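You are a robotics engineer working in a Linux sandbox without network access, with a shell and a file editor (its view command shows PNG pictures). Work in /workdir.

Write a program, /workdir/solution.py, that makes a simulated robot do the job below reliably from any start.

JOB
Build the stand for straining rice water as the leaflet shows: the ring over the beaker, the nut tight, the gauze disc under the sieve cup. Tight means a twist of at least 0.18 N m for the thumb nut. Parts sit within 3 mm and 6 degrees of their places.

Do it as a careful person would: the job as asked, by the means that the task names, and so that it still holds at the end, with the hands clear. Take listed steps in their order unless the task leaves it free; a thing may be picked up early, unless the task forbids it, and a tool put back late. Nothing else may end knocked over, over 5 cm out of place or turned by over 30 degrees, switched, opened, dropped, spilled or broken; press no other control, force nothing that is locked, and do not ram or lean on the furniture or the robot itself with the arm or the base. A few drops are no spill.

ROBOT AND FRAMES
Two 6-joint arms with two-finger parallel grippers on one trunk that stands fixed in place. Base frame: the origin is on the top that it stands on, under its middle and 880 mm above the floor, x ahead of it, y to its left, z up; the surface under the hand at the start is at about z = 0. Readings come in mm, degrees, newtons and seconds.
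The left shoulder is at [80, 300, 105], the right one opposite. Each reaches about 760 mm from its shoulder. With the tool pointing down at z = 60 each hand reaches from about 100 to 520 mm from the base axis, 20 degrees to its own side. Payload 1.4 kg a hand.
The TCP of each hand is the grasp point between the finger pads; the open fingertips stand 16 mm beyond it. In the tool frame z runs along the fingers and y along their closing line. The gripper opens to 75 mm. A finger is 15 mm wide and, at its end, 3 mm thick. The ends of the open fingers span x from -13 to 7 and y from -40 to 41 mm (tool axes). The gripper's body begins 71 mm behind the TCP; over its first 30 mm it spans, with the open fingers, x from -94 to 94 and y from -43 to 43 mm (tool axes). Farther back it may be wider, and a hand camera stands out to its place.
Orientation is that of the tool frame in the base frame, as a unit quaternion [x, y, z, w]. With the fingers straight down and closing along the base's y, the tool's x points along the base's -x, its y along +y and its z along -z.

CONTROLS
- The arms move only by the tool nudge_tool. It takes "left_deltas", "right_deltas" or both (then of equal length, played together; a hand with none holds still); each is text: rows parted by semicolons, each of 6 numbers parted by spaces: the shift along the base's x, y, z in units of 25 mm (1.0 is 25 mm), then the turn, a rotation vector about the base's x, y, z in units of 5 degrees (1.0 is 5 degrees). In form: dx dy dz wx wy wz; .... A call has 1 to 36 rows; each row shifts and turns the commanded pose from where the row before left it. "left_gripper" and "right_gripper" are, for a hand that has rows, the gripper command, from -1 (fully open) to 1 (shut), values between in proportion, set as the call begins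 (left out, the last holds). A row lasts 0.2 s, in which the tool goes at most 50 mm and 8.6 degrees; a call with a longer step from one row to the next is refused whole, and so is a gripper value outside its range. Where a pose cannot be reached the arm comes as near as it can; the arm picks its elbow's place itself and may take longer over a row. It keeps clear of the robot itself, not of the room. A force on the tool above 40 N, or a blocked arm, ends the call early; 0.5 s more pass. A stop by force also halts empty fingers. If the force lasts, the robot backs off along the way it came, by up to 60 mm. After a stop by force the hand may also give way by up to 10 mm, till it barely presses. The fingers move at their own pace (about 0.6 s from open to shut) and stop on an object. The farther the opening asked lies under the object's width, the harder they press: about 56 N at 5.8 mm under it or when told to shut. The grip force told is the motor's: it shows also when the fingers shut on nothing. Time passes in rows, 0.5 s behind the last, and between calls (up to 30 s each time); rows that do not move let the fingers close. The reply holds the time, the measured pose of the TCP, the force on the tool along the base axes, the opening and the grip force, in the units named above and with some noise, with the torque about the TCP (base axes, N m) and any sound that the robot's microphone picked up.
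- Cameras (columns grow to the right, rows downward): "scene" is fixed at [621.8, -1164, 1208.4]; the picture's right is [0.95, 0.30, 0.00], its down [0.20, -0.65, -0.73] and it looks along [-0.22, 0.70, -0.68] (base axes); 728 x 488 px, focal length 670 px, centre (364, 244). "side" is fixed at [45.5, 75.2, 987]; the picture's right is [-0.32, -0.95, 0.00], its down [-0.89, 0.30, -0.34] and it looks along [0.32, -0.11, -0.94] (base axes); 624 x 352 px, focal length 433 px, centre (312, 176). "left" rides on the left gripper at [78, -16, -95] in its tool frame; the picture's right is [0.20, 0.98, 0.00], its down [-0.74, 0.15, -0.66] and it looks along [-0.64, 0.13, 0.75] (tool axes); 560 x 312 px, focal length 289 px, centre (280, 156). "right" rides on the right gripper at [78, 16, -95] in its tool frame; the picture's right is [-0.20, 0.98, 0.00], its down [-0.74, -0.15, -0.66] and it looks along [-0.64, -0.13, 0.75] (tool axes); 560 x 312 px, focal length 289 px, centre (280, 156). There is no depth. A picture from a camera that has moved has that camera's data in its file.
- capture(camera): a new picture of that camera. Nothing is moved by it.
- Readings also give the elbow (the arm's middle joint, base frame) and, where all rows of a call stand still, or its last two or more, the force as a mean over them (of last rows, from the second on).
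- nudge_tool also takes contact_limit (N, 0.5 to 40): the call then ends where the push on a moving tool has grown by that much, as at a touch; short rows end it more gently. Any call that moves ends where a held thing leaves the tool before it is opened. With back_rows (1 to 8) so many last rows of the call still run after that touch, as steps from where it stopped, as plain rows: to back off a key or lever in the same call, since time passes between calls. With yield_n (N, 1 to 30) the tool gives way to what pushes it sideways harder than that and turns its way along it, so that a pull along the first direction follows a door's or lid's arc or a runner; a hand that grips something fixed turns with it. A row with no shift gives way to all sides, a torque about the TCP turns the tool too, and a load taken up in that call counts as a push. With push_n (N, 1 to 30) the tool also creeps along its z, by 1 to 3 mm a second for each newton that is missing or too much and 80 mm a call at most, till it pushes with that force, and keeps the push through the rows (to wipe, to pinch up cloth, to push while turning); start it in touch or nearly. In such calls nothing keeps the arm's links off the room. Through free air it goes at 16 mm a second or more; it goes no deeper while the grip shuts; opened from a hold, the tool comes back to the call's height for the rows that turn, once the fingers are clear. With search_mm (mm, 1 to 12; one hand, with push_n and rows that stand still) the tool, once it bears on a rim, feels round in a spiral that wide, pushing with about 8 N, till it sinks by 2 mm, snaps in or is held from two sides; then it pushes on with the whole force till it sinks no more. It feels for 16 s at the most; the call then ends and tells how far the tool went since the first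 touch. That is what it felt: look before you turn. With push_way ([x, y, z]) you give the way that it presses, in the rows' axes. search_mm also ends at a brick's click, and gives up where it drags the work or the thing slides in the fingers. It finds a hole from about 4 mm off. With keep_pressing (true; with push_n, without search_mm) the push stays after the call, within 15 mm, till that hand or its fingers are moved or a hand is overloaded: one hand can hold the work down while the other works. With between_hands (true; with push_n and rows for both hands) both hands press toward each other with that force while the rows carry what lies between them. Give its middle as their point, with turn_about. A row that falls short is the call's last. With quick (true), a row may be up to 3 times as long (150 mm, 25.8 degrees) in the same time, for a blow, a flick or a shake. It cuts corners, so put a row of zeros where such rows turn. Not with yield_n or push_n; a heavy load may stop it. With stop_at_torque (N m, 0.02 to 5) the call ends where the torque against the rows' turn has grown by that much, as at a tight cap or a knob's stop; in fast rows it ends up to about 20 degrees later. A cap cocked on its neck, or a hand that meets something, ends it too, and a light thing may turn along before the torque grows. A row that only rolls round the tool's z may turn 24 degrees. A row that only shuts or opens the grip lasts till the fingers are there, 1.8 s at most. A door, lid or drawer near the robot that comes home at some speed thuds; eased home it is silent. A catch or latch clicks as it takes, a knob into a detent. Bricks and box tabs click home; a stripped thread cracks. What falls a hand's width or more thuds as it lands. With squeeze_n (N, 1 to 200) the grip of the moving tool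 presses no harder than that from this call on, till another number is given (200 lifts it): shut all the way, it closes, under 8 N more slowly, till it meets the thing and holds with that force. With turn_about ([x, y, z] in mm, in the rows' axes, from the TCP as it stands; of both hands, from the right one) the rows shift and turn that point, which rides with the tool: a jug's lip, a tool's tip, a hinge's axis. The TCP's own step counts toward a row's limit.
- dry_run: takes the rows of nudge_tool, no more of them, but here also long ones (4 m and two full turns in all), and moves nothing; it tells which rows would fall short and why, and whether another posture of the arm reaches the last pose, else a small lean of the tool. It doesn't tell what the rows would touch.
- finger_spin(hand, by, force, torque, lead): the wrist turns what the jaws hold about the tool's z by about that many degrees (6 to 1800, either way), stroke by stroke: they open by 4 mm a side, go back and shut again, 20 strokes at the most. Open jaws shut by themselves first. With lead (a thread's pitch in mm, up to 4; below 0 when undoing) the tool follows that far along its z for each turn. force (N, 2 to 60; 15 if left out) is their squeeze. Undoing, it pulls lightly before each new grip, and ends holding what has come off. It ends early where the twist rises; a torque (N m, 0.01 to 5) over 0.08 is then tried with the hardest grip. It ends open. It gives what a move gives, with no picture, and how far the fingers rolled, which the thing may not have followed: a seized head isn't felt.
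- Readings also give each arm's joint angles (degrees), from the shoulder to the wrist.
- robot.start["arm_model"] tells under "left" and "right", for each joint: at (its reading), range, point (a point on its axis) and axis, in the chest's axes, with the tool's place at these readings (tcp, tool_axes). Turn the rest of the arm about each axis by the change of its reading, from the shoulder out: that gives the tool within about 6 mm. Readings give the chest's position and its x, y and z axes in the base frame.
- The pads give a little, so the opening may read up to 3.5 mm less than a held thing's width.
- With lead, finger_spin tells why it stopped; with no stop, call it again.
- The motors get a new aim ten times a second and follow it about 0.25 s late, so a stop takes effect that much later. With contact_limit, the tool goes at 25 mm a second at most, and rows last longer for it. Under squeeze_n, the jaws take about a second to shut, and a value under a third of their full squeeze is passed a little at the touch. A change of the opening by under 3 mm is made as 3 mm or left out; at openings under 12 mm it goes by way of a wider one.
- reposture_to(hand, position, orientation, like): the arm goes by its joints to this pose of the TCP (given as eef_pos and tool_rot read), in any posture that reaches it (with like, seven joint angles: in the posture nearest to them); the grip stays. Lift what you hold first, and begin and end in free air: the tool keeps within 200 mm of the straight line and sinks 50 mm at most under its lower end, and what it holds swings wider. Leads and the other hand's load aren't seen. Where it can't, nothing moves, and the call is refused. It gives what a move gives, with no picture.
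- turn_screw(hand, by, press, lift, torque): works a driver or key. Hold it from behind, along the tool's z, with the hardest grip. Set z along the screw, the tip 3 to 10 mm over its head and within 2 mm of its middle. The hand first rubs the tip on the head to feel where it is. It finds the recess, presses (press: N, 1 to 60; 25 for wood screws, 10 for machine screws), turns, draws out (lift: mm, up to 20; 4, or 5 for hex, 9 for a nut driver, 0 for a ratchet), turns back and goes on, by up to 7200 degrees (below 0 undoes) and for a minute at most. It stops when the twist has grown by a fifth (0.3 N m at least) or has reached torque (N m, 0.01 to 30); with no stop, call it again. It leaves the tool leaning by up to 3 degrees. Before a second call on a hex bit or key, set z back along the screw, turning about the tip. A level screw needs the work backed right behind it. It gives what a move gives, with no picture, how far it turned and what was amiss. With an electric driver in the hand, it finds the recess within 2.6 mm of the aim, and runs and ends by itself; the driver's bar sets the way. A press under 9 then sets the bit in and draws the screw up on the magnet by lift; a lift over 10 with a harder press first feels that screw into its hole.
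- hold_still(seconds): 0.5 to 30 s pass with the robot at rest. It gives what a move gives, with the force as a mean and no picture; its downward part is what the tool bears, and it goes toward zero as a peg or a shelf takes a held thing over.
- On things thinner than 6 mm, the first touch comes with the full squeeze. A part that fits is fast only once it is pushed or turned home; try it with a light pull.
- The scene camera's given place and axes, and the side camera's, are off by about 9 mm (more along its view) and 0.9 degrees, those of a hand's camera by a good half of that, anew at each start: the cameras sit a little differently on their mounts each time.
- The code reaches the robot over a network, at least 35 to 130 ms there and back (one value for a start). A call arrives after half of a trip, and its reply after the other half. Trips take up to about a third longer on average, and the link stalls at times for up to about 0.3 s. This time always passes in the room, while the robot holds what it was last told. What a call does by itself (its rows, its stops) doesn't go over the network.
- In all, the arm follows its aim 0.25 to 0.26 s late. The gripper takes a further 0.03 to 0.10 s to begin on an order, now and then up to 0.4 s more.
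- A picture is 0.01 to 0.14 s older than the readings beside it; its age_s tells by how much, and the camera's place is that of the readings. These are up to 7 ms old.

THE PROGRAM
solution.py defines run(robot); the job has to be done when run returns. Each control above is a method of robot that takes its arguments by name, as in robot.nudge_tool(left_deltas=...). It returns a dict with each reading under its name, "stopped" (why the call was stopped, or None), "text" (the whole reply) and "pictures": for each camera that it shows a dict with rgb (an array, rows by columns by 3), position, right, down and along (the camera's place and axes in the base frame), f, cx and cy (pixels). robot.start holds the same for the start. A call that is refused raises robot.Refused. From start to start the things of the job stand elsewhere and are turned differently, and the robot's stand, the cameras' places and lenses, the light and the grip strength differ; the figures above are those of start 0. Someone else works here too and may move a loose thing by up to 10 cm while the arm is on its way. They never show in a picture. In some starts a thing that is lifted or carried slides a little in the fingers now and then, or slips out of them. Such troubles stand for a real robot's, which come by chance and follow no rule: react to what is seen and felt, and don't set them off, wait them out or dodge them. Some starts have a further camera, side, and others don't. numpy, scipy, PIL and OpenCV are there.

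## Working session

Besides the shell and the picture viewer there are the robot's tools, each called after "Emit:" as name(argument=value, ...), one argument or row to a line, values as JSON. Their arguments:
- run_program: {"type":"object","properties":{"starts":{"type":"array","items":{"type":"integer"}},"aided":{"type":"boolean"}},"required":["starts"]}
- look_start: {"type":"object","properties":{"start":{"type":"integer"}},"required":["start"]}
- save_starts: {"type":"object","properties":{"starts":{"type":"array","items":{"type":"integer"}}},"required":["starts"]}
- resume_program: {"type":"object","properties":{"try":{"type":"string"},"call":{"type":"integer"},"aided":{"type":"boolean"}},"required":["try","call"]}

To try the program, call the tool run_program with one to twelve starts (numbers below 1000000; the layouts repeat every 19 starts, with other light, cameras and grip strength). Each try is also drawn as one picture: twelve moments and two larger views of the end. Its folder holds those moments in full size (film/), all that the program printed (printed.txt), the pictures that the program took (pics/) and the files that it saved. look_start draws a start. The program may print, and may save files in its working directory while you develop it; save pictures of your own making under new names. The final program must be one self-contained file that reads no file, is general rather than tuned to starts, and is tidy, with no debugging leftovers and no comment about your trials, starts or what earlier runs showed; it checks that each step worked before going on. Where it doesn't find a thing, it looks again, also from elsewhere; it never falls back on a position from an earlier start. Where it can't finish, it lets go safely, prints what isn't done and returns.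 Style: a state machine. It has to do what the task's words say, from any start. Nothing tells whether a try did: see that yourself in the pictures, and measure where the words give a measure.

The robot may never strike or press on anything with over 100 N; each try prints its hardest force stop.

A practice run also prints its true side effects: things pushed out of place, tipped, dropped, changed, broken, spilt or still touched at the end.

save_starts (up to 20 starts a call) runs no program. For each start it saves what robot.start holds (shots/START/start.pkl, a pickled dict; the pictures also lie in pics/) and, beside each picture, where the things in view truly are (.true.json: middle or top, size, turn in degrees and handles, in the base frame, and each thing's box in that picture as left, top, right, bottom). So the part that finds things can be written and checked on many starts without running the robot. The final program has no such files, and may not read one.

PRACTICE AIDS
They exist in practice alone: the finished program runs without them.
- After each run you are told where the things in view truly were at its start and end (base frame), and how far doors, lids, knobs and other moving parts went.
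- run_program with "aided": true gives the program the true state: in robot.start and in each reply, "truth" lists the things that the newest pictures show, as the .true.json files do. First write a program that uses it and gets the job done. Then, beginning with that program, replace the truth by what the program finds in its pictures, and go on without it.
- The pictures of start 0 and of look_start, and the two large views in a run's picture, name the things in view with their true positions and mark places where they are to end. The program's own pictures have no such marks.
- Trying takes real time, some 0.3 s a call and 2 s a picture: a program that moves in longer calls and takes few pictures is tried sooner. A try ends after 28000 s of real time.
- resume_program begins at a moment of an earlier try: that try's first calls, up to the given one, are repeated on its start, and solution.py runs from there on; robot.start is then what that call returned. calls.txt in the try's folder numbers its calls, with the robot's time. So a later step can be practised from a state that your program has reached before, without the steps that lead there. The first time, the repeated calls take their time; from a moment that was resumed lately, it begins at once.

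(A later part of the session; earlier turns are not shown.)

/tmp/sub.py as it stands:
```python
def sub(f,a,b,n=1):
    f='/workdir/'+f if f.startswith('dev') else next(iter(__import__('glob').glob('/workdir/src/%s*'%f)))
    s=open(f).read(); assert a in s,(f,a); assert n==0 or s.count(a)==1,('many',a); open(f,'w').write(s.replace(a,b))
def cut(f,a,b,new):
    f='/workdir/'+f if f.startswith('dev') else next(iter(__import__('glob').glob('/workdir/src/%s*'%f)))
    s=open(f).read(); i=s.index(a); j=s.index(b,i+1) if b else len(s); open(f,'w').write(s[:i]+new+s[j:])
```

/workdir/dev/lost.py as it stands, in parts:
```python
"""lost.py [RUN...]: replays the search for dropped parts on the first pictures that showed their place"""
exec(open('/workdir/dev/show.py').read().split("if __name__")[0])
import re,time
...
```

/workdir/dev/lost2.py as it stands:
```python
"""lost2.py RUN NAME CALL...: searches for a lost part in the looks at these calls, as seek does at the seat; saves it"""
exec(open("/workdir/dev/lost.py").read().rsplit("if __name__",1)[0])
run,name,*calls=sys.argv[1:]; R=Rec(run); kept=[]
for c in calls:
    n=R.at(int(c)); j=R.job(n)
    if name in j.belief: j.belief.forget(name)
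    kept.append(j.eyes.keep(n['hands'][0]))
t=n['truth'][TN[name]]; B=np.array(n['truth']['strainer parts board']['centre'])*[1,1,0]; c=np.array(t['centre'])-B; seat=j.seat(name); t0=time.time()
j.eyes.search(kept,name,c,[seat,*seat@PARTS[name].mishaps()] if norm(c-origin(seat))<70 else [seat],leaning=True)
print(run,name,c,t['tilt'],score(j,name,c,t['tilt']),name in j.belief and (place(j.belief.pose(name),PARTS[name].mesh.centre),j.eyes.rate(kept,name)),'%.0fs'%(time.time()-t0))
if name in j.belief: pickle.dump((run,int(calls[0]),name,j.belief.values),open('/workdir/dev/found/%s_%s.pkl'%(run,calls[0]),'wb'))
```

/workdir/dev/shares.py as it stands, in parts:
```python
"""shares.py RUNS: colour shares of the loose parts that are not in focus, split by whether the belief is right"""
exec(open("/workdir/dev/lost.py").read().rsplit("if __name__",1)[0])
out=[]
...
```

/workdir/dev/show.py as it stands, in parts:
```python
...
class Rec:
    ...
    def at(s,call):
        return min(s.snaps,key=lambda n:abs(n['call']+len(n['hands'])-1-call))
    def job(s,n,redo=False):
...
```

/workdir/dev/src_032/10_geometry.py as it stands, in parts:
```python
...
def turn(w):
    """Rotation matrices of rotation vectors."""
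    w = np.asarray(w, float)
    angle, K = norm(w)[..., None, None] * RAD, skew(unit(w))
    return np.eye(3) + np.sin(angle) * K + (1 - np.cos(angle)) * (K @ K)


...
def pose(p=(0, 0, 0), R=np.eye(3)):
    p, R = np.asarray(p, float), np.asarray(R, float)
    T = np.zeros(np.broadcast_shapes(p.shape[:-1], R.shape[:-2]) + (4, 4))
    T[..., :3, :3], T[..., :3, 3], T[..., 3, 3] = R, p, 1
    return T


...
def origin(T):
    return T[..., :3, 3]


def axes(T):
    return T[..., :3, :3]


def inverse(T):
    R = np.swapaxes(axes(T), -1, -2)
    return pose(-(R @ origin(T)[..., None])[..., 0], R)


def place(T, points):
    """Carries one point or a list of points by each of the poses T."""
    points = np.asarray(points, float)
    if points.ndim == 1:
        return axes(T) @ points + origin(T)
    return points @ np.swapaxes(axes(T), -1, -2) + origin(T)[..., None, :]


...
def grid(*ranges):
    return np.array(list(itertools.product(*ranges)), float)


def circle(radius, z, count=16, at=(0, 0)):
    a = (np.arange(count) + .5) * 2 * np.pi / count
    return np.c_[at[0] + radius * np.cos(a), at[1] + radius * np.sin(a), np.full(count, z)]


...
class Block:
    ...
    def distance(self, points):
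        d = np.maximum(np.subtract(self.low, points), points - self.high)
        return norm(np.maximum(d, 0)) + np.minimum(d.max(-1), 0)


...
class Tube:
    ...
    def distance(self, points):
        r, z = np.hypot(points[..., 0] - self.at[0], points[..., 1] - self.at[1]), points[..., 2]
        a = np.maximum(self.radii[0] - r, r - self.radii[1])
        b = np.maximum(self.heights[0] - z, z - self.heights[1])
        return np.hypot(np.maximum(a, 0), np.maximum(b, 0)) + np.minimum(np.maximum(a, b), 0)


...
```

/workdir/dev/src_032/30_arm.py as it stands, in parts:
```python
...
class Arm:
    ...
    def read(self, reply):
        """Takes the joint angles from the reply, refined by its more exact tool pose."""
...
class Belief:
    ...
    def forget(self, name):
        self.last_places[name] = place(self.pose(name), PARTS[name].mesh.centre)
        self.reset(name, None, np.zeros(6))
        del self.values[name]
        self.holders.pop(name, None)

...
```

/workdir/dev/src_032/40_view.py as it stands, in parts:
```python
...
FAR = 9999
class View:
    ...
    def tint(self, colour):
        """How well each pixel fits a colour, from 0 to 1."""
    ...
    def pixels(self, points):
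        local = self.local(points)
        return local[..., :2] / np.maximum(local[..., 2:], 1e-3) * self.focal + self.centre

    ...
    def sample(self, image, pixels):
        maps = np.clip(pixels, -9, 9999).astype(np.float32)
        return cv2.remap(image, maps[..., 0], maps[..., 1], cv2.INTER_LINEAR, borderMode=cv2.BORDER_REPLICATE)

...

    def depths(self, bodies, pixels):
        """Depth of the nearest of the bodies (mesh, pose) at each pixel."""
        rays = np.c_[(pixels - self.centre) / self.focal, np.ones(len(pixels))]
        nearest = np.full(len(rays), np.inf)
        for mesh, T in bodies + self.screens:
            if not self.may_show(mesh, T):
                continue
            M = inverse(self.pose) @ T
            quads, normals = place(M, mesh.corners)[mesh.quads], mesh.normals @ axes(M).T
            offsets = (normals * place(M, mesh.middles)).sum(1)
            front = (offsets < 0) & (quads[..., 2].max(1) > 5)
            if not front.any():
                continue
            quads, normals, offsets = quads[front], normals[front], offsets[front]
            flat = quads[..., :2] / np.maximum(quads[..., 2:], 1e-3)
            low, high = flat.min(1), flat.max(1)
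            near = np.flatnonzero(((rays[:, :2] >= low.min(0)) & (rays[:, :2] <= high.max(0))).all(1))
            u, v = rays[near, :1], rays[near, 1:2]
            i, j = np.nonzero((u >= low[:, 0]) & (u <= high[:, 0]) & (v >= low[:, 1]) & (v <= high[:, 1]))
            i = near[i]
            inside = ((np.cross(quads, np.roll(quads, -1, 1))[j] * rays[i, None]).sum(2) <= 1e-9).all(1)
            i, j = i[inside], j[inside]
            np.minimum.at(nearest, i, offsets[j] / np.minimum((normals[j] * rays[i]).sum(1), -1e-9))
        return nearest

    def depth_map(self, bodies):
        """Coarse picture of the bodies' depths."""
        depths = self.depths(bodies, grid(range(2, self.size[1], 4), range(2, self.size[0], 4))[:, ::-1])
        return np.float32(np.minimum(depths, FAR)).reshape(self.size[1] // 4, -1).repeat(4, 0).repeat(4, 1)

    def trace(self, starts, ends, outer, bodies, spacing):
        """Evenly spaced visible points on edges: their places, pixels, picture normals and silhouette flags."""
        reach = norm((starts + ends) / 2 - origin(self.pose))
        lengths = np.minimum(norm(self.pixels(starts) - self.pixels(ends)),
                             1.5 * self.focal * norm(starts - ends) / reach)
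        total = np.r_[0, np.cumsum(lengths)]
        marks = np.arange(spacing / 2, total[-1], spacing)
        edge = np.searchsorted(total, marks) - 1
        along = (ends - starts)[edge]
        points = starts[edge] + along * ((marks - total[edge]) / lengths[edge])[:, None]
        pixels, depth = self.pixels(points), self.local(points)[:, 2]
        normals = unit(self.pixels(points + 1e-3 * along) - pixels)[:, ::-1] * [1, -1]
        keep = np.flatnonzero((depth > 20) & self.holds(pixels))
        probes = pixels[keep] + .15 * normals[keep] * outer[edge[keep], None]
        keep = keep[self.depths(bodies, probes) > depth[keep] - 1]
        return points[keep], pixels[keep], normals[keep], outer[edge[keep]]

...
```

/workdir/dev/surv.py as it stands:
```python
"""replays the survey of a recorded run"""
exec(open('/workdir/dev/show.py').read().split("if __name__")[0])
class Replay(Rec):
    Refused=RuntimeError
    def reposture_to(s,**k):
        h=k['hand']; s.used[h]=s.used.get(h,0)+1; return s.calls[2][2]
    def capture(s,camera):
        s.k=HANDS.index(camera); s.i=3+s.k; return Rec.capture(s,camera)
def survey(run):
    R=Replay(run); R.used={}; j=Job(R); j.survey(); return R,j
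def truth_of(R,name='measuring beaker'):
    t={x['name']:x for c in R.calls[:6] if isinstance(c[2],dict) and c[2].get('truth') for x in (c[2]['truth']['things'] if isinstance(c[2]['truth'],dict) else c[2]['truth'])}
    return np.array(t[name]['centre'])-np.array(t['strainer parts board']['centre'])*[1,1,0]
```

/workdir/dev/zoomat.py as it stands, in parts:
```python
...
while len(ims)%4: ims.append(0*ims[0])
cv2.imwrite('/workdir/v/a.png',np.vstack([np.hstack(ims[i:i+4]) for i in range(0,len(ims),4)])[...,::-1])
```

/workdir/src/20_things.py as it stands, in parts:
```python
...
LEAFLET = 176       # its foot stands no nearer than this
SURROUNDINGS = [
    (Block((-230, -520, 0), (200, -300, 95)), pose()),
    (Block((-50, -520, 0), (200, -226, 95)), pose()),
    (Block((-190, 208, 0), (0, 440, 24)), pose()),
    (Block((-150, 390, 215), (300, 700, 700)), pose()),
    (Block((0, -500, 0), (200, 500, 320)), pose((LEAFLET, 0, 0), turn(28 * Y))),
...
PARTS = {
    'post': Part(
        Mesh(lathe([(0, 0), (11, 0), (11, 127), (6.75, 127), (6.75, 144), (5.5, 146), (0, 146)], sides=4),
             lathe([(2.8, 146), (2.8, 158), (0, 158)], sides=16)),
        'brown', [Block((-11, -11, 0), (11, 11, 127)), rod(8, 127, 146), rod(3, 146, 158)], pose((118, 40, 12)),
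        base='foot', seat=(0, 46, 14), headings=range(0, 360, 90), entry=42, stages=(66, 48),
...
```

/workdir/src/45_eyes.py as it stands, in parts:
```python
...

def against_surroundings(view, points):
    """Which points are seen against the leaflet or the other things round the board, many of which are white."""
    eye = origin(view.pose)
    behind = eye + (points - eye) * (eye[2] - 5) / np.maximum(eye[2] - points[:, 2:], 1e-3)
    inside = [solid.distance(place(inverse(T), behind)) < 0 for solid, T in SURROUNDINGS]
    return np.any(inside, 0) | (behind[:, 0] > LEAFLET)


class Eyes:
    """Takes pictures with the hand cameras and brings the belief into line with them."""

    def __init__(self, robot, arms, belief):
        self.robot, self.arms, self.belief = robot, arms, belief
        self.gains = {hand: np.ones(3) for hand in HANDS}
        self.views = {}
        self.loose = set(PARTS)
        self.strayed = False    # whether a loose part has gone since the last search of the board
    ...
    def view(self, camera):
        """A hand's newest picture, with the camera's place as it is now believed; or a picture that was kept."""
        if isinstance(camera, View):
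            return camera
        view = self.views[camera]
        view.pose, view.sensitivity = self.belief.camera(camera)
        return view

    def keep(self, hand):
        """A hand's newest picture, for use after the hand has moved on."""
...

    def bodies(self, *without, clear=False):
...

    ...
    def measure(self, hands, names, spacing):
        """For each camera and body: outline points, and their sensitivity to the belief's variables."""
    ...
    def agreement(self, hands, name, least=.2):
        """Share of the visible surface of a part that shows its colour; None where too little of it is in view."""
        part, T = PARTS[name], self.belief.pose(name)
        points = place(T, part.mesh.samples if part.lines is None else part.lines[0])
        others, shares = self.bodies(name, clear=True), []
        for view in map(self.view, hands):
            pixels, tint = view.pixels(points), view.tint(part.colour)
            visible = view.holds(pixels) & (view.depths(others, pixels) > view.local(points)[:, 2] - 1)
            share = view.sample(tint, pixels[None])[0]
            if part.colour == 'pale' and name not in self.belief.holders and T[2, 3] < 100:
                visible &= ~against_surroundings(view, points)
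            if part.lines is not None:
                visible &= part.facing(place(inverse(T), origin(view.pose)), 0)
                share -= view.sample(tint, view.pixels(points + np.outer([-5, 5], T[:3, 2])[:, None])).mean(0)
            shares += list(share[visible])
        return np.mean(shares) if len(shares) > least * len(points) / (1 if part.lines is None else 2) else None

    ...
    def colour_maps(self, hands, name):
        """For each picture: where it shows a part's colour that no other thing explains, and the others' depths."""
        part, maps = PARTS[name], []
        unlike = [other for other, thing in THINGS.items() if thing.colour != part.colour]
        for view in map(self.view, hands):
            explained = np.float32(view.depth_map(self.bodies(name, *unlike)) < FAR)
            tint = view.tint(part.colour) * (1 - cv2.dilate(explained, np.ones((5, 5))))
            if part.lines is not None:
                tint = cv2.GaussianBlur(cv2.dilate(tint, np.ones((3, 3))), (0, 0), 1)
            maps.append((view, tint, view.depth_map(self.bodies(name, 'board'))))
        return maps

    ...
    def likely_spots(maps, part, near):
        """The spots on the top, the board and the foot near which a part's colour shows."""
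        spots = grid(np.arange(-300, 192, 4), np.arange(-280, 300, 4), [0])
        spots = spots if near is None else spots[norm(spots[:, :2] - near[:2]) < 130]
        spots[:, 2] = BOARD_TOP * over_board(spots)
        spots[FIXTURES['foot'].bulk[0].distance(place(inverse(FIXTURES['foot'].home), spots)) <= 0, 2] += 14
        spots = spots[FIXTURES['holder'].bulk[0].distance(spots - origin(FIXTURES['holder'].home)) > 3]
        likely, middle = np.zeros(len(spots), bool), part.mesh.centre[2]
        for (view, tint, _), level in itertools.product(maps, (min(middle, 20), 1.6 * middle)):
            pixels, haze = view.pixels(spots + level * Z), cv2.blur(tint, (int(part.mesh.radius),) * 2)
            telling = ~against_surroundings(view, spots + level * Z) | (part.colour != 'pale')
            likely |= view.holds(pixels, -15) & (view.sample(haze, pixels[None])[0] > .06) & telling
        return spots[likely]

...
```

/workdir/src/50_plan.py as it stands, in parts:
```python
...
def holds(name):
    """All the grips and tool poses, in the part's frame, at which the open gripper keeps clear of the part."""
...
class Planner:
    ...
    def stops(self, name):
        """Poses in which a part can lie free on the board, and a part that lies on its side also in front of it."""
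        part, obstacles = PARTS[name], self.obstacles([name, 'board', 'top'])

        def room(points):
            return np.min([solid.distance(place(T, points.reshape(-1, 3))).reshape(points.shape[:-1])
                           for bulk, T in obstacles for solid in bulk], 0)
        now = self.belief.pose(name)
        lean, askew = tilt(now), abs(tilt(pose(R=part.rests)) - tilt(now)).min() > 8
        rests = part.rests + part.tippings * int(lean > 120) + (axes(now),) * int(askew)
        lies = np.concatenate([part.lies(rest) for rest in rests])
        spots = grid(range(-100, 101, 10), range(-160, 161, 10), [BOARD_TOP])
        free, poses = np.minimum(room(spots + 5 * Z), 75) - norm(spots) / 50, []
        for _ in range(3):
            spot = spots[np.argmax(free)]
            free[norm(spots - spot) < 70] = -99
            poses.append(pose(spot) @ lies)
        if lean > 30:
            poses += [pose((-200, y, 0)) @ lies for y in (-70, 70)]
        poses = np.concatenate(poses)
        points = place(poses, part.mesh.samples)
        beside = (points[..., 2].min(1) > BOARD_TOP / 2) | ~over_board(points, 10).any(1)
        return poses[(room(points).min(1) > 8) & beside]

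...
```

```bash
cd /workdir; export OMP_NUM_THREADS=1 OPENBLAS_NUM_THREADS=1; cat > dev/t68.py <<'E'
exec(open("/workdir/dev/lost.py").read().rsplit("if __name__",1)[0])
R=Rec('033_start68'); ims=[]
for c in (154,159,162,166):
    n=R.at(c); j=R.job(n)
    if 'ring' in j.belief: j.belief.forget('ring')
    v=j.eyes.keep(n['hands'][0])
    T=pose((109,-105,22),turn([0,13,0]))
    pts=place(T,PARTS['ring'].mesh.samples)
    print(c,against_surroundings(v,pts).mean(),v.holds(v.pixels(pts)).mean(),v.sample(v.tint('pale'),v.pixels(pts)[None]).mean())
    im=np.uint8(np.clip(v.image,0,255)).copy()
    for p in v.pixels(pts): cv2.circle(im,tuple(np.int32(p)),1,(255,0,0),-1)
    ims.append(np.hstack([im,np.uint8(255*v.tint('pale'))[...,None].repeat(3,2)]))
cv2.imwrite('/workdir/v/a.png',np.vstack(ims)[...,::-1])
E
python3 dev/t68.py
```

```text
154 0.0 0.96875 0.43581358
159 0.0 0.8958333333333334 0.51170325
162 0.0 1.0 0.42965278
166 0.020833333333333332 1.0 0.41268992
```

View /workdir/v/a.png

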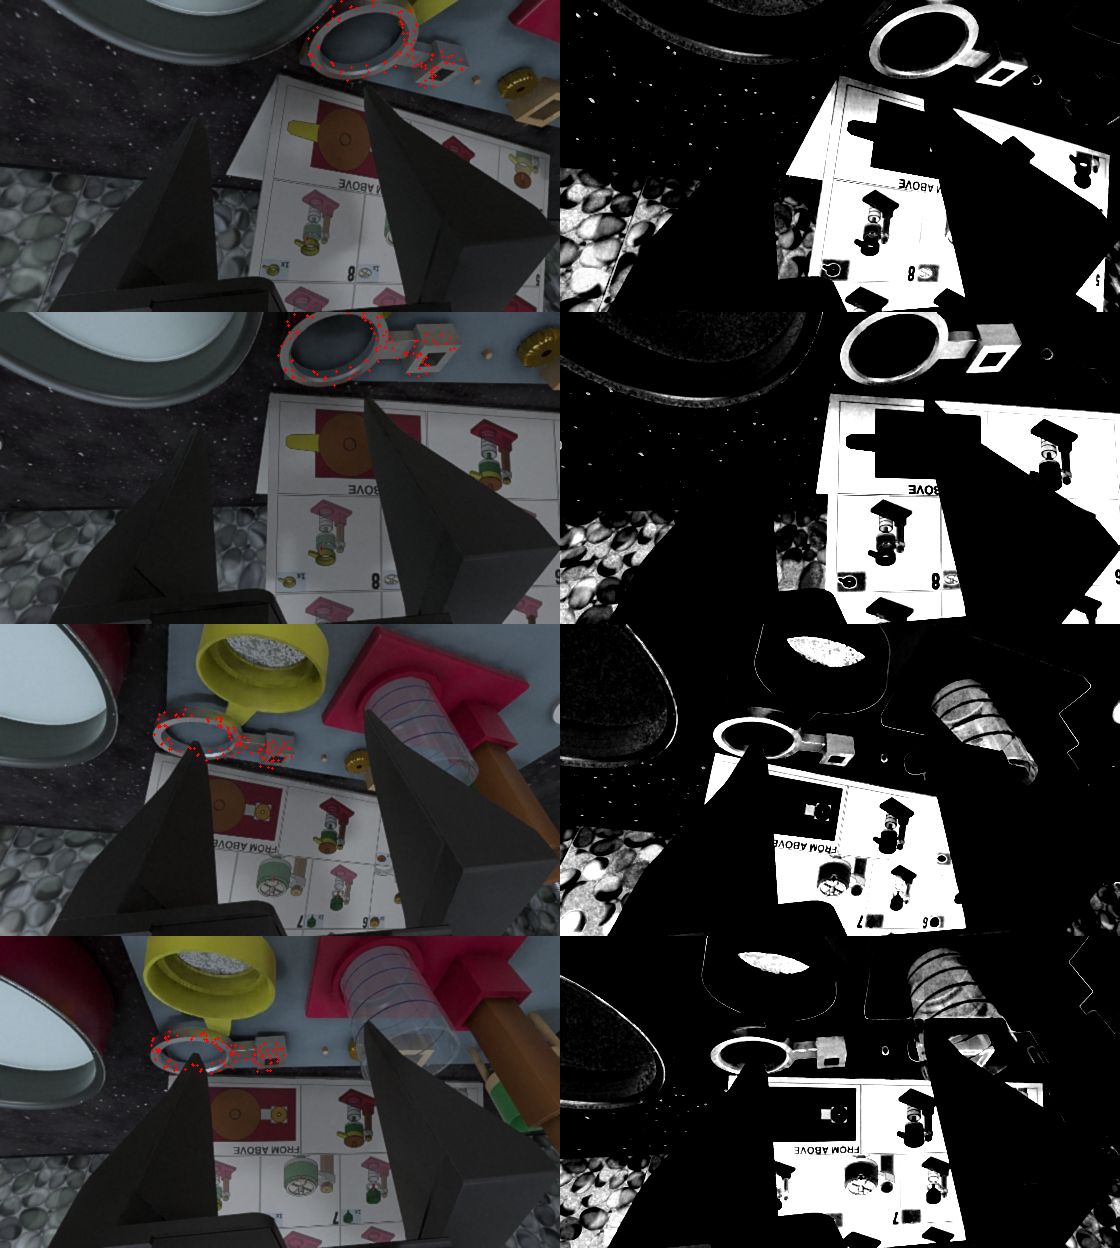

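```bash
cd /workdir; export OMP_NUM_THREADS=1 OPENBLAS_NUM_THREADS=1; cp -r src dev/src_033; ls dev | tr '\n' ' '; grep -l 'DROP\|left the tool' runs/*/log.txt | tr '\n' ' '; grep -h "recover \['\(ring\|disc\)" runs/0[2-3]*/log.txt | wc -l
```

```text
BA005.pkl T005.pkl base.py beak.py calls.py cp.py crop.py cupturn.py d_early.py d_late.py dbg.py drop.py fake.py fin.py fing.py fing2.py found handle.py handle2.py handle3.py hook.py joints.py kin.py lags.py lags2.py lib.py lost.py lost2.py lostall.sh lostsave.py lostv.py meet.py model0.py mont.py moved.py near.py nutwhy.py plan1.py plantest.py replay.py rt.py rt2.py rz.py shares.py short.py show.py slips.py src_024 src_026 src_028 src_029 src_031 src_032 src_033 srch.py sub.py surv.py survall.py sv.py sv2.py t1.py t10.py t11.py t12.py t2.py t3.py t4.py t5.py t6.py t68.py t7.py t8.py t9.py tr.py unc.py vis0.py why.py x_tight.py zoomat.py runs/012_start25/log.txt runs/014_start25/log.txt runs/019_start2/log.txt runs/020_start18/log.txt runs/023_start18/log.txt runs/024_start9/log.txt runs/026_start37/log.txt runs/027_start2/log.txt runs/027_start22/log.txt runs/027_start9/log.txt runs/028_start38/log.txt runs/028_start40/log.txt runs/028_start43/log.txt runs/028_start45/log.txt runs/028_start50/log.txt runs/028_start56/log.txt runs/029_start41/log.txt runs/029_start42/log.txt runs/029_start46/log.txt runs/029_start47/log.txt runs/030_start48/log.txt runs/030_start49/log.txt runs/030_start51/log.txt runs/030_start52/log.txt runs/030_start53/log.txt runs/031_start37/log.txt runs/031_start51/log.txt runs/032_start59/log.txt runs/032_start62/log.txt runs/032_start64/log.txt runs/032_start65/log.txt runs/033_start65/log.txt runs/033_start74/log.txt 48
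```

```bash
cd /workdir; export OMP_NUM_THREADS=1 OPENBLAS_NUM_THREADS=1; cat dev/lostall.sh; cat dev/survall.py | head -40; cat dev/sub.py; cat build.py; sed -n 260,276p src/50_plan.py
```

```text
export OMP_NUM_THREADS=1 OPENBLAS_NUM_THREADS=1
echo "$@" | tr ' ' '\n' | xargs -P2 -n1 python3 /workdir/dev/lost.py 2>&1 | sort
exec(open('/workdir/dev/surv.py').read())
Job.examine=lambda *a: None
np.set_printoptions(precision=0,suppress=True,linewidth=200)
TN={'post': 'square post', 'cone': 'filter cone', 'lid': 'sieve lid', 'nut': 'thumb nut', 'disc': 'gauze disc', 'ring': 'ring arm', 'cup': 'sieve cup', 'beaker': 'measuring beaker'}
for run in sum((sorted(glob.glob('/workdir/runs/%s_*'%a)) for a in sys.argv[1:]),[]):
    R,j=survey(run); out=[]
    for n in PARTS:
        try: t=truth_of(R,TN[n])
        except KeyError: continue
        if n not in j.belief: out.append(n+' missing'); continue
        e=place(j.belief.pose(n),PARTS[n].mesh.centre)-t
        if norm(e)>4: out.append('%s %s'%(n,e))
    B=inverse(j.belief.values["base"]); print(os.path.basename(run),R.used,origin(B),"%.1f"%rotvec(axes(B))[2],out)
def sub(f,a,b,n=1):
    f='/workdir/'+f if f.startswith('dev') else next(iter(__import__('glob').glob('/workdir/src/%s*'%f)))
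    s=open(f).read(); assert a in s,(f,a); assert n==0 or s.count(a)==1,('many',a); open(f,'w').write(s.replace(a,b))
def cut(f,a,b,new):
    f='/workdir/'+f if f.startswith('dev') else next(iter(__import__('glob').glob('/workdir/src/%s*'%f)))
    s=open(f).read(); i=s.index(a); j=s.index(b,i+1) if b else len(s); open(f,'w').write(s[:i]+new+s[j:])
"""build.py [final] [from=RUN:CALL[:STATE]] [extra.py ...]"""
import glob,sys,pickle,zlib,base64,numpy as np
src=''.join(open(f).read() for f in sorted(glob.glob('/workdir/src/*.py')))
if 'final' not in sys.argv:
    src+=open('/workdir/dev/hook.py').read()
    for a in sys.argv[1:]:
        if a.startswith('from='):
            run,call,*state=a[5:].split(':'); run=sorted((glob.glob('/workdir/runs/%s'%run) or glob.glob('/workdir/runs/*%s*'%run)))[-1]
            start,points,truth=pickle.load(open(run+'/points.pkl','rb')); start=dict(start)
            start['pictures']={h:dict(start['pictures'][h],rgb=0*start['pictures'][h]['rgb']) for h in('left','right')}
            src+='\nRESUME=%r\n'%base64.b85encode(zlib.compress(pickle.dumps((start,points[int(call)],{k:v for k,v in truth.items() if 'board' in k}))))
            if state: src+='STATE=%r\n'%state[0]
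            print('resume',run,call,points[int(call)][0])
        else: src+='\n'+open(a).read()
open('/workdir/solution.py','w').write(src); compile(src,'solution.py','exec'); print(len(src.splitlines()),'lines')
        firsts = np.r_[firsts[:40], self.random.permutation(firsts[40:])[:20 if tilt(now) < 30 else 120]]
        if cost > 2.5 and len(stops) and len(firsts):
            firsts, seconds = np.sort(firsts), np.flatnonzero(np.isfinite(putting))
            there = taking[firsts] + self.costs(name, [plans[i] for i in firsts], stops, 30)
            onward = self.random.uniform(12, 15, len(stops))        # where no stop leads on, chance decides
            useful = np.flatnonzero(np.isfinite(there.min(1)))
            if len(useful) and len(seconds) and not aside:
                with self.belief.supposing(ahead):
                    again = self.costs(name, [plans[i] for i in seconds], part.settled(stops[useful]), part.draw)
                onward[useful] = np.minimum(onward[useful], (again + putting[seconds]).min(1))
            falls = abs(tilt(pose(R=part.rests + part.tippings)) - tilt(stops)[:, None]).min(1)
            totals = there + (onward + tilt(stops) / 90 + np.minimum(falls, 4))[:, None] + 1
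            stop, first = np.unravel_index(np.argmin(totals), totals.shape)
            if totals[stop, first] < cost:
                cost, choice = totals[stop, first], replace(plans[firsts[first]], stop=stops[stop])
        if not np.isfinite(cost):
            raise NoWay('no way to grip and place it')
```

```bash
cd /workdir; export OMP_NUM_THREADS=1 OPENBLAS_NUM_THREADS=1; 
RUNS=$(grep -l 'DROP\|left the tool' runs/0{28,29,30,31,32,33}*/log.txt | cut -d/ -f2)
(ONLY=ring bash dev/lostall.sh $RUNS; ONLY=disc bash dev/lostall.sh $RUNS) > v/before.txt; cat v/before.txt
python3 - <<'E'
exec(open('/workdir/dev/sub.py').read())
sub('50','''        return poses[(room(points).min(1) > 8) & beside]''','''        return poses[(np.min([room(points + rise * Z) for rise in range(0, 41, 10)], (0, 2)) > 8) & beside]''')
sub('40','''    def depths(self, bodies, pixels):
        """Depth of the nearest of the bodies (mesh, pose) at each pixel."""
        rays = np.c_[(pixels - self.centre) / self.focal, np.ones(len(pixels))]
''','''    def rays(self, pixels):
        return np.c_[(pixels - self.centre) / self.focal, np.ones(len(pixels))]

    def depths(self, bodies, pixels):
        """Depth of the nearest of the bodies (mesh, pose) at each pixel."""
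        rays = self.rays(pixels)
''')
cut('40','    def depth_map(self','    def trace(','''    def coarse_map(self, measure):
        """Picture of a quantity that is worked out for every fourth pixel."""
        values = measure(grid(range(2, self.size[1], 4), range(2, self.size[0], 4))[:, ::-1])
        return np.float32(values).reshape(self.size[1] // 4, -1).repeat(4, 0).repeat(4, 1)

    def depth_map(self, bodies):
        return self.coarse_map(lambda pixels: np.minimum(self.depths(bodies, pixels), FAR))

    def against_surroundings(self, pixels):
        """Which pixels look at the leaflet or the other things round the board, many of which are white."""
        eye, sights = origin(self.pose), self.rays(pixels) @ axes(self.pose).T
        behind = eye + sights * (eye[2] - 5) / np.maximum(-sights[:, 2:], 1e-6)
        inside = [solid.distance(place(inverse(T), behind)) < 0 for solid, T in SURROUNDINGS]
        return np.any(inside, 0) | (behind[:, 0] > LEAFLET)

''')
cut('45','def against_surroundings','class Eyes','')
sub('45','visible &= ~against_surroundings(view, points)','visible &= ~view.against_surroundings(pixels)')
sub('45','''            maps.append((view, tint, view.depth_map(self.bodies(name, 'board'))))
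''','''            telling = 1 - view.coarse_map(view.against_surroundings) * (part.colour == 'pale')
            maps.append((view, tint * telling, view.depth_map(self.bodies(name, 'board')) * telling))
''')
sub('45','''            telling = ~against_surroundings(view, spots + level * Z) | (part.colour != 'pale')
            likely |= view.holds(pixels, -15) & (view.sample(haze, pixels[None])[0] > .06) & telling
''','''            likely |= view.holds(pixels, -15) & (view.sample(haze, pixels[None])[0] > .06)
''')
E
python3 build.py; python3 dev/lost2.py 033_start68 ring 154 159;  python3 dev/lost2.py 033_start68 ring 162 166
(ONLY=ring bash dev/lostall.sh $RUNS; ONLY=disc bash dev/lostall.sh $RUNS) > v/after.txt; cat v/after.txt
```

```text
028_start40 224 ring views 2 true [-72. -23.  26.] 7 => ok  e0 t7 6s
032_start64 116 ring views 2 true [-102.    4.   30.] 0 => ok  e0 t0 7s
030_start48 453 disc views 2 true [-21. 158.  21.] 0 => ok  e0 t0 6s
030_start48 502 disc views 2 true [-57. 153.  21.] 0 => ok  e1 t0 6s
030_start49 501 disc views 2 true [ 63. 111.  21.] 0 => ok  e0 t0 7s
030_start49 550 disc views 2 true [ 41. 123.  21.] 0 => ok  e1 t0 7s
030_start52 466 disc views 2 true [ -1. 150.  21.] 0 => ok  e1 t0 7s
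030_start52 519 disc views 2 true [ 20. -28. 187.] 69 => BAD e91 t35 3s
030_start53 688 disc views 2 true [ 22.  -7. 207.] 1 => BAD e49 t158 5s
2557 lines
033_start68 ring [ 109. -154.   29.] 13 ok  e1 t13 (array([ 110. , -153.7,   29.2]), np.float64(1.7158299132657306)) 6s
033_start68 ring [ 109. -154.   29.] 13 NONE False 5s
028_start40 224 ring views 2 true [-72. -23.  26.] 7 => ok  e0 t7 7s
032_start64 116 ring views 2 true [-102.    4.   30.] 0 => ok  e0 t0 6s
030_start48 453 disc views 2 true [-21. 158.  21.] 0 => ok  e0 t0 6s
030_start48 502 disc views 2 true [-57. 153.  21.] 0 => ok  e1 t0 7s
030_start49 501 disc views 2 true [ 63. 111.  21.] 0 => ok  e0 t0 6s
030_start49 550 disc views 2 true [ 41. 123.  21.] 0 => ok  e1 t0 7s
030_start52 466 disc views 2 true [ -1. 150.  21.] 0 => ok  e1 t0 6s
030_start52 519 disc views 2 true [ 20. -28. 187.] 69 => NONE 2s
030_start53 688 disc views 2 true [ 22.  -7. 207.] 1 => BAD e41 t30 5s
```

```bash
cd /workdir; export OMP_NUM_THREADS=1 OPENBLAS_NUM_THREADS=1; (timeout 550 python3 dev/survall.py 033 > v/s1.txt 2>&1 &  timeout 550 python3 dev/survall.py 032 > v/s2.txt 2>&1; wait); cat v/s1.txt v/s2.txt
```

```text
033_start64 {'left': 1, 'right': 1} [331. -56.   0.] -0.8 []
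033_start65 {'left': 1, 'right': 1} [383.  -5.   0.] 1.3 []
033_start68 {'left': 1, 'right': 4} [382. 100.   0.] 0.5 ['beaker missing', 'cone missing', 'cup missing']
033_start69 {'left': 1, 'right': 1} [395.  47.   1.] 0.4 []
033_start70 {'left': 1, 'right': 1} [340. -56.  -0.] 1.2 ['lid missing']
033_start71 {'left': 1, 'right': 1} [343.  42.   0.] -0.3 ['beaker missing']
033_start72 {'left': 1, 'right': 1} [389.  41.   0.] -1.7 ['beaker missing', 'ring missing']
033_start73 {'left': 1, 'right': 1} [385.  -5.   0.] -0.0 []
033_start74 {'left': 1, 'right': 1} [388.  -9.   0.] -1.3 []
033_start75 {'left': 1, 'right': 1} [393. -53.   0.] -0.2 []
032_start55 {'left': 1, 'right': 1} [389.  -9.   0.] -1.4 []
032_start59 {'left': 1, 'right': 1} [336. -53.   0.] 0.6 ['lid missing']
032_start60 {'left': 1, 'right': 1} [383.  -5.  -0.] 0.4 []
032_start61 {'left': 1, 'right': 1} [383.   0.  -0.] 0.8 ['beaker missing']
032_start62 {'left': 1, 'right': 1} [394.  46.   0.] -0.3 ['beaker missing']
032_start63 {'left': 1, 'right': 1} [386.  -5.   0.] -0.5 []
032_start64 {'left': 1, 'right': 1} [331. -55.   0.] -0.8 []
032_start65 {'left': 1, 'right': 1} [383.  -5.   1.] 1.3 []
032_start66 {'left': 1, 'right': 1} [334.  -6.   0.] -0.1 ['beaker missing']
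032_start67 {'left': 1, 'right': 1} [329.  -4.  -0.] 0.3 ['beaker missing']
```

```bash
cd /workdir; ./L 033_start70 546 692 190 | grep -v 'route\|jaws'
```

```text
547 line r off [0.3 0.6 1.3 0.3 -0.1 -0.2] F [1 0 1.1] w 27.0
547 trim True 0 [0.4 0.6 1.3 0.3 -0.1 -0.2]
548 look r cup True at [-77.9 130.1 12 0.5 0.1 -32.2] TRUE [-59 118 29] t0 y-32.0 err [-0.2 0.1 -0.1] t0 | fix=0.66 cup=0.60(1.8)
549 line r off [0.4 -0.1 0.1 0.2 -0.1 0] F [-0.2 0.2 1.7] w 27.0
549 trim True 0 [0.4 -0.1 0.1 0.2 -0.1 0]
551 == lift ['cup'] t=1008.9
552 line r off [0.1 -0.7 0.2 0.1 0 0] F [0.5 0.4 -2.3] w 3.2
553 look r cup True misfit [-97.5 160 -149.3 -0.9 -0.5 58.4] slip [0.2 0.5 0.3 -0.3 0.4 -0.6] TRUE [-59 117 54] t0 y-31.0 err [0 1 0] t0 | fix=0.87 cup=0.59(1.8)
553 == carry ['cup'] t=1010.9
553 plan right pitch 30 bearing 88 > 29 
555 == align ['cup'] t=1021.2
556 look r cup True misfit [-1 1.7 34.2 0.5 0.6 0.6] slip [0.1 0 0.2 0.1 0.1 0.3] TRUE [17 -51 238] t1 y-89.0 err [1.2 0 -1] t2 | fix=0.61 cup=0.58(1.7)
558 line r off [-0.9 -1 0.4 -0.2 0.1 -0.1] F [3.1 1.7 2.2] w 3.2
562 trim True 4 [-0.4 -0.2 -0.2 -0.6 0.3 0.5]
563 look r cup True misfit [-1.3 -2.5 17.2 -0.4 -0.1 0.3] slip [0 0.1 0.2 0.1 0 0.3] TRUE [17 -55 221] t1 y-89.0 err [1 0.5 -0.5] t1 | fix=0.59 cup=0.59(1.8)
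565 trim True 2 [-0.2 -0.5 -0.1 0 0 0.4]
566 look r cup True misfit [-1.5 -0.8 17.1 0 -0.1 0.5] slip [0 0 0.3 0.1 0 0.4] TRUE [16 -53 221] t1 y-89.0 err [2 -0.2 -0.9] t1 | fix=0.57 cup=0.58(1.8)
566 == insert ['cup'] t=1031.7
568 dip/press ((9.054352170895186), 4) [-0.3 1.5 8.2 -1.1 0.9 0.6]
569 line r off [-0.5 0.2 0.8 0.3 -0.1 -0.1] F [2.4 1.6 1.4] w 3.2
571 dip/press (4,) [-0.9 0.3 -1.6 0.3 0 -0.1]
572 look r cup True misfit [0.6 0.3 -0.9 0.1 0.4 0] slip [-0.1 -0.1 0 0.3 0 0.3] TRUE [17 -52 203] t1 y-90.0 err [1.1 -0.1 -1] t1 | fix=0.59 cup=0.62(1.9)
572 == centre ['cup'] t=1038.2
576 trim True 4 [0 0.4 0.9 0.4 -0.6 0.1]
576 == release ['cup'] t=1043.0
578 line r off [1.6 0.7 0.6 0.1 -0.3 -0.3] F [-1.6 -1.8 -3.2] w 26.4
580 == check ['cup'] t=1048.3
581 look r cup True at [20.1 -28.3 185.6 0.9 0.4 -89.8] TRUE [19 -51 203] t1 y-90.0 err [1.1 0.3 -0.7] t1 | fix=0.60 cup=0.57(1.7)
581 == recover ['cup'] t=1048.3
581 == choose ['cup'] t=1048.3
581 plan left pitch 40 bearing -60 > -60 
581 == approach ['cup'] t=1048.3
586 look l cup True at [19.6 -28.5 185.8 0.7 0.1 -89.9] TRUE [19 -51 203] t1 y-90.0 err [0.5 0.2 -0.4] t1 | fix=0.52 cup=0.54(1.6)
589 look l cup True at [19 -29 186.2 0.6 0.2 -89.9] TRUE [19 -51 203] t1 y-90.0 err [0 -0.2 0] t1 | fix=0.58 cup=0.59(1.8)
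589 search cup True [19 -29 186.3 0.5 0.2 -89.9] TRUE [19 -51 203] t1 y-90.0 err [-0.1 -0.2 0.1] t1 | cup=0.59(1.8) cup=0.28(0.8)
589 == grasp ['cup'] t=1066.6
592 line l off [-1.8 3.6 10.7 -1.2 -0.8 0] F [0.7 -1.6 2.1] w 26.1
596 trim True 4 [0.4 1.5 -3 0.6 -0.1 0.2]
597 look l cup True at [18.8 -28.9 186.2 0.7 0.1 -90] TRUE [19 -51 203] t1 y-90.0 err [-0.3 -0.2 0] t1 | fix=0.51 cup=0.56(1.7)
599 line l off [0.8 -0.2 -0.2 0.1 -0.1 0.2] F [0.7 -0.8 1.3] w 26.1
599 trim True 0 [0.8 -0.2 -0.2 0.1 -0.1 0.2]
601 == lift ['cup'] t=1083.6
602 line l off [-0.5 0.6 4.5 -0.4 -0.3 -0.1] F [-2.4 3.9 -3] w 3.8
603 look l cup True misfit [0.4 0.3 38.6 -0.5 0.6 0.1] slip [0.5 -1 -0.6 0.4 -0.1 -0.1] TRUE [19 -50 242] t0 y-90.0 err [-1 -1 -0.3] t1 | fix=0.49 cup=0.47(1.4)
603 == carry ['cup'] t=1085.8
603 plan left pitch 40 bearing -60 > -60 
605 == align ['cup'] t=1089.7
606 look l cup True misfit [-0.7 -1.5 22.9 1.4 0.9 0.3] slip [0.2 0 0.1 -0.1 0.2 -0.3] TRUE [18 -53 226] t2 y-90.0 err [-0.7 -0.1 -0.6] t2 | fix=0.34 fix=0.34 cup=0.47(1.4)
616 trim False 10 [-0.5 -0.2 1 2.3 1.2 1]
617 look l cup True misfit [-1.1 1.1 17.6 2.1 1.3 1] slip [0.1 -0.1 0 0 -0.1 -0.3] TRUE [18 -50 220] t3 y-89.0 err [-0.9 -0.7 -0.2] t2 | fix=0.32 fix=0.32 cup=0.48(1.5)
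627 trim False 10 [-0.3 -0.3 0.6 2.2 1.2 0.4]
628 look l cup True misfit [-1.2 0.6 17.5 2.2 1.1 0.6] slip [0.1 -0.2 0 -0.1 -0.2 -0.5] TRUE [17 -51 220] t3 y-90.0 err [-0.1 -0.2 -0.3] t2 | fix=0.32 fix=0.32 cup=0.46(1.4)
638 trim False 10 [-0.6 -0.2 1 2.1 0.9 0.9]
639 look l cup True misfit [-0.7 0.8 18.4 2 0.9 0.9] slip [0.1 -0.3 0 0 -0.3 -0.5] TRUE [18 -51 221] t3 y-89.0 err [-0.8 0 -0.3] t2 | fix=0.33 fix=0.33 cup=0.47(1.4)
639 == insert ['cup'] t=1124.8
645 dip/press ((10.386970159196181), 4) [0.6 -2.4 1.8 3.7 1.9 0.8]
647 dip/press (4,) [1.9 -3 0.7 3.6 1.8 0.9]
648 look l cup True misfit [0.9 -2 0.7 3.7 0.9 0.7] slip [0.3 -0.2 -0.1 -0.2 0 -0.1] TRUE [21 -55 203] t4 y-89.0 err [-0.8 0 -0.5] t4 | fix=0.43 cup=0.54(1.6)
648 == centre ['cup'] t=1133.7
652 trim False 4 [1.6 -2.8 0.9 0.3 -0.7 0.5]
652 == release ['cup'] t=1139.0
654 line l off [0.7 0.6 6.7 -1 -0.5 0.1] F [-2 4.1 -3.3] w 25.8
656 == check ['cup'] t=1144.5
657 look l cup True at [22 -30.4 186.7 0.5 0.3 -88.9] TRUE [22 -53 203] t1 y-89.0 err [0.4 0.3 0.5] t1 | fix=0.56 cup=0.56(1.7)
657 == recover ['cup'] t=1144.5
657 == choose ['cup'] t=1144.5
657 plan right pitch 30 bearing 61 > 60 
657 == approach ['cup'] t=1144.5
662 look r cup True at [22.2 -30.4 186.6 0.4 0.5 -88.5] TRUE [22 -53 203] t1 y-89.0 err [0.8 0.3 0.4] t1 | fix=0.58 cup=0.59(1.8)
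662 search cup True [22.1 -30.2 186.6 0.6 0.8 -88] TRUE [22 -53 203] t1 y-89.0 err [0.9 0.4 0.3] t1 | cup=0.23(0.0) cup=0.14(0.0) cup=0.14(0.0) cup=0.20(0.0) cup=0.18(0.0) cup=0.00(0.0)
662 == grasp ['cup'] t=1159.9
666 line r off [-0.6 -0.8 0.9 0.3 -0.1 -0.1] F [1.9 1.9 2.4] w 27.0
666 trim True 0 [-0.5 -0.8 0.9 0.3 -0.1 -0.1]
667 look r cup True at [22.2 -30.3 186.6 0.5 0.7 -88.3] TRUE [22 -53 203] t1 y-89.0 err [0.9 0.3 0.3] t1 | fix=0.59 cup=0.60(1.8)
668 line r off [0.1 -1.7 0.7 0 -0.1 -0.2] F [2.3 0.5 2.3] w 27.0
670 trim True 2 [0.2 0.3 -1.5 0.2 0.5 0.1]
671 == lift ['cup'] t=1173.5
672 line r off [0.9 0.2 0.1 -0.1 0 0] F [-2.1 -1.4 -2.8] w 3.5
673 look r cup True misfit [1.8 0.1 34.2 0.6 1 2.6] slip [-0.9 0.3 -1.5 -0.2 0 -0.7] TRUE [23 -52 237] t1 y-88.0 err [0.7 0.8 0.3] t1 | fix=0.55 cup=0.58(1.8)
673 == carry ['cup'] t=1175.7
673 plan right pitch 30 bearing 62 > 59 
675 == align ['cup'] t=1179.7
676 look r cup True misfit [-1.8 -1.3 33.5 0.1 0.2 0] slip [0.1 0.2 0 -0.2 -0.1 -0.1] TRUE [18 -53 236] t0 y-91.0 err [1.2 0.3 0.6] t0 | fix=0.53 cup=0.57(1.7)
677 line r off [-0.4 -0.6 0.6 -0.2 0.3 -0.1] F [3.3 1.4 1] w 3.5
677 trim True 0 [-0.6 -0.8 2.5 -0.2 0.3 -0.1]
678 look r cup True misfit [-2 -1.7 19.6 -0.1 0.3 0] slip [0 0.3 0 -0.4 -0.1 -0.1] TRUE [18 -53 222] t0 y-91.0 err [1.1 -0.1 0.7] t0 | fix=0.54 cup=0.57(1.7)
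678 == insert ['cup'] t=1182.0
681 dip/press ((11.630881688370494), 4) [0.4 1 6.3 -1.5 1.9 0]
682 line r off [-0.6 -0.2 1.7 0.1 0.1 0] F [2.2 1.6 1] w 3.5
684 dip/press (4,) [-0.4 -1.1 0.4 0.1 0.1 -0.1]
685 look r cup True misfit [0.5 0.6 0.6 -0.3 0.5 0] slip [0.1 0.3 0 -0.4 -0.1 -0.1] TRUE [19 -52 203] t1 y-91.0 err [1.6 -0.2 0.1] t1 | fix=0.58 cup=0.62(1.9)
685 == centre ['cup'] t=1189.4
687 trim True 2 [-0.2 0.4 -0.2 0.6 0.1 0.4]
687 == release ['cup'] t=1191.9
689 line r off [-0.1 1.1 0.4 0.2 -0.3 0.3] F [-2.3 -0.1 -2.3] w 25.5
691 == check ['cup'] t=1197.2
692 look r cup True at [20.3 -27.5 186.3 0.8 0.5 -90.1] TRUE [19 -50 203] t1 y-91.0 err [1.2 0.2 -0.1] t1 | fix=0.58 cup=0.58(1.8)
692 DONE cup [2.4 0.2 0.7 0.1] TRUE [19 -50 203] t1 y-91.0 err [1.2 0.2 -0.1] t1
692 == advance ['cup'] t=1197.2
```

```bash
cd /workdir; export OMP_NUM_THREADS=1 OPENBLAS_NUM_THREADS=1; cat dev/fin.py | head -20; python3 dev/fin.py 033; python3 dev/fin.py 032
```

```text
"""fin.py RUN...: last true offsets from the nominal places"""
import pickle,glob,numpy as np,sys
N={'square post':(20,46,105),'measuring beaker':(20,-28,68.5),'ring arm':(20,-3.5,163),'thumb nut':(20,46,181),'filter cone':(20,-28,153),'gauze disc':(20,-28,174.5),'sieve cup':(20,-50.1,204),'sieve lid':(20,-28,229.5)}
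for d in sorted(sum((glob.glob('/workdir/runs/%s*'%a) for a in sys.argv[1:]),[])):
    T=pickle.load(open(d+'/points.pkl','rb'))[2]
    if 'strainer parts board' not in T: continue
    b=np.array(T['strainer parts board']['centre'])*[1,1,0]
    print(d[-11:],' '.join('%s(%s)%s'%(k.split()[k!='ring arm'][:4],','.join('%.0f'%v for v in np.array(T[k]['centre'])-b-n),'y%d'%T[k]['yaw'] if k in('ring arm','sieve cup') else '') for k,n in N.items() if k in T).replace('-0','0'))
033_start64 post(1,-1,0) beak(0,0,0) ring(0,-2,-1)y-91 nut(1,-2,0) cone(0,-1,-1) disc(0,-1,0) cup(0,-1,-1)y-89 lid(0,0,0)
033_start65 post(0,-1,0) beak(0,-1,0) ring(0,-2,-1)y-91 nut(0,-2,0) cone(-1,-1,-1) disc(0,-1,0) cup(-1,-1,-1)y-89 lid(-1,-1,0)
033_start68 post(0,0,0) beak(-1,0,0) ring(89,-150,-134)y-89 nut(88,-55,-161) cone(85,183,-93) disc(-51,190,-154) cup(8,-98,-172)y-3 lid(-122,-113,-202)
033_start69 post(1,-1,0) beak(0,0,0) ring(0,-2,-1)y-91 nut(1,-2,0) cone(0,0,-1) disc(0,0,0) cup(0,0,-1)y-89 lid(0,1,0)
033_start70 post(1,-1,0) beak(0,1,0) ring(1,-2,-1)y-91 nut(1,-2,0) cone(0,0,-1) disc(0,-1,0) cup(0,-1,-1)y-91 lid(0,-1,0)
033_start71 post(1,-1,0) beak(0,0,0) ring(0,-2,-1)y-91 nut(1,-2,0) cone(0,0,-1) disc(0,-1,0) cup(0,-1,-1)y-90 lid(0,-2,0)
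033_start72 post(0,0,0) beak(-1,0,0) ring(0,0,-1)y-91 nut(0,-1,0) cone(-1,0,-1) disc(-1,-1,0) cup(-2,0,-1)y-90 lid(-2,0,0)
033_start73 post(1,-1,0) beak(-1,0,0) ring(0,-2,-1)y-90 nut(1,-2,0) cone(0,0,-1) disc(1,0,0) cup(0,-1,-1)y-90 lid(1,0,0)
033_start74 post(1,0,0) beak(-1,0,0) ring(0,-2,-1)y-91 nut(1,-1,0) cone(0,0,-1) disc(1,-1,0) cup(2,-1,-1)y-88 lid(2,0,0)
033_start75 post(0,-1,0) beak(-1,0,0) ring(0,-2,-1)y-91 nut(0,-2,0) cone(-1,-1,-1) disc(0,-1,0) cup(-1,-2,-1)y-89 lid(-1,-1,0)
032_start55 post(1,0,0) beak(0,0,0) ring(0,0,-1)y-91 nut(1,-1,0) cone(-1,-1,-1) disc(0,-1,0) cup(-1,-1,-1)y-90 lid(0,-1,0)
032_start59 post(1,-1,0) beak(-1,1,0) ring(0,-2,-1)y-91 nut(1,-2,0) cone(-1,-1,-1) disc(-1,-1,0) cup(0,-1,-1)y-89 lid(1,-1,0)
032_start60 post(0,-1,0) beak(-1,0,0) ring(0,-2,-1)y-90 nut(0,-2,0) cone(0,-1,-1) disc(0,-1,0) cup(-1,-1,-1)y-92 lid(0,-1,0)
032_start61 post(1,-1,0) beak(1,1,0) ring(0,-2,-1)y-91 nut(1,-2,0) cone(0,-1,-1) disc(0,-1,0) cup(0,-1,-1)y-89 lid(-1,0,0)
032_start62 post(1,-1,0) beak(0,0,0) ring(0,-2,-1)y-91 nut(1,-2,0) cone(-1,-2,-1) disc(-1,-1,0) cup(-2,-3,-1)y-88 lid(-3,-4,0)
032_start63 post(1,-1,0) beak(0,-1,0) ring(0,-2,-1)y-91 nut(1,-2,0) cone(-1,-1,-1) disc(0,-1,0) cup(-1,-1,-1)y-90 lid(0,-1,0)
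032_start64 post(0,-1,0) beak(-1,-1,0) ring(0,-2,-1)y-90 nut(106,-179,-161) cone(85,183,-93) disc(-27,218,-154) cup(59,-81,-175)y-6 lid(-120,-124,-202)
032_start65 post(0,-1,0) beak(0,0,0) ring(0,-2,-1)y-90 nut(-57,-113,-154) cone(85,183,-93) disc(-23,183,-154) cup(12,-104,-175)y-11 lid(-181,-120,-204)
032_start66 post(1,-1,0) beak(0,-1,0) ring(0,-2,-1)y-91 nut(1,-2,0) cone(-1,-1,-1) disc(0,-2,0) cup(0,-2,-1)y-91 lid(0,-2,0)
032_start67 post(0,-1,0) beak(-1,-1,0) ring(0,-2,-1)y-91 nut(0,-2,0) cone(-1,-1,-1) disc(-1,0,0) cup(-2,-1,-1)y-90 lid(-1,0,0)
```

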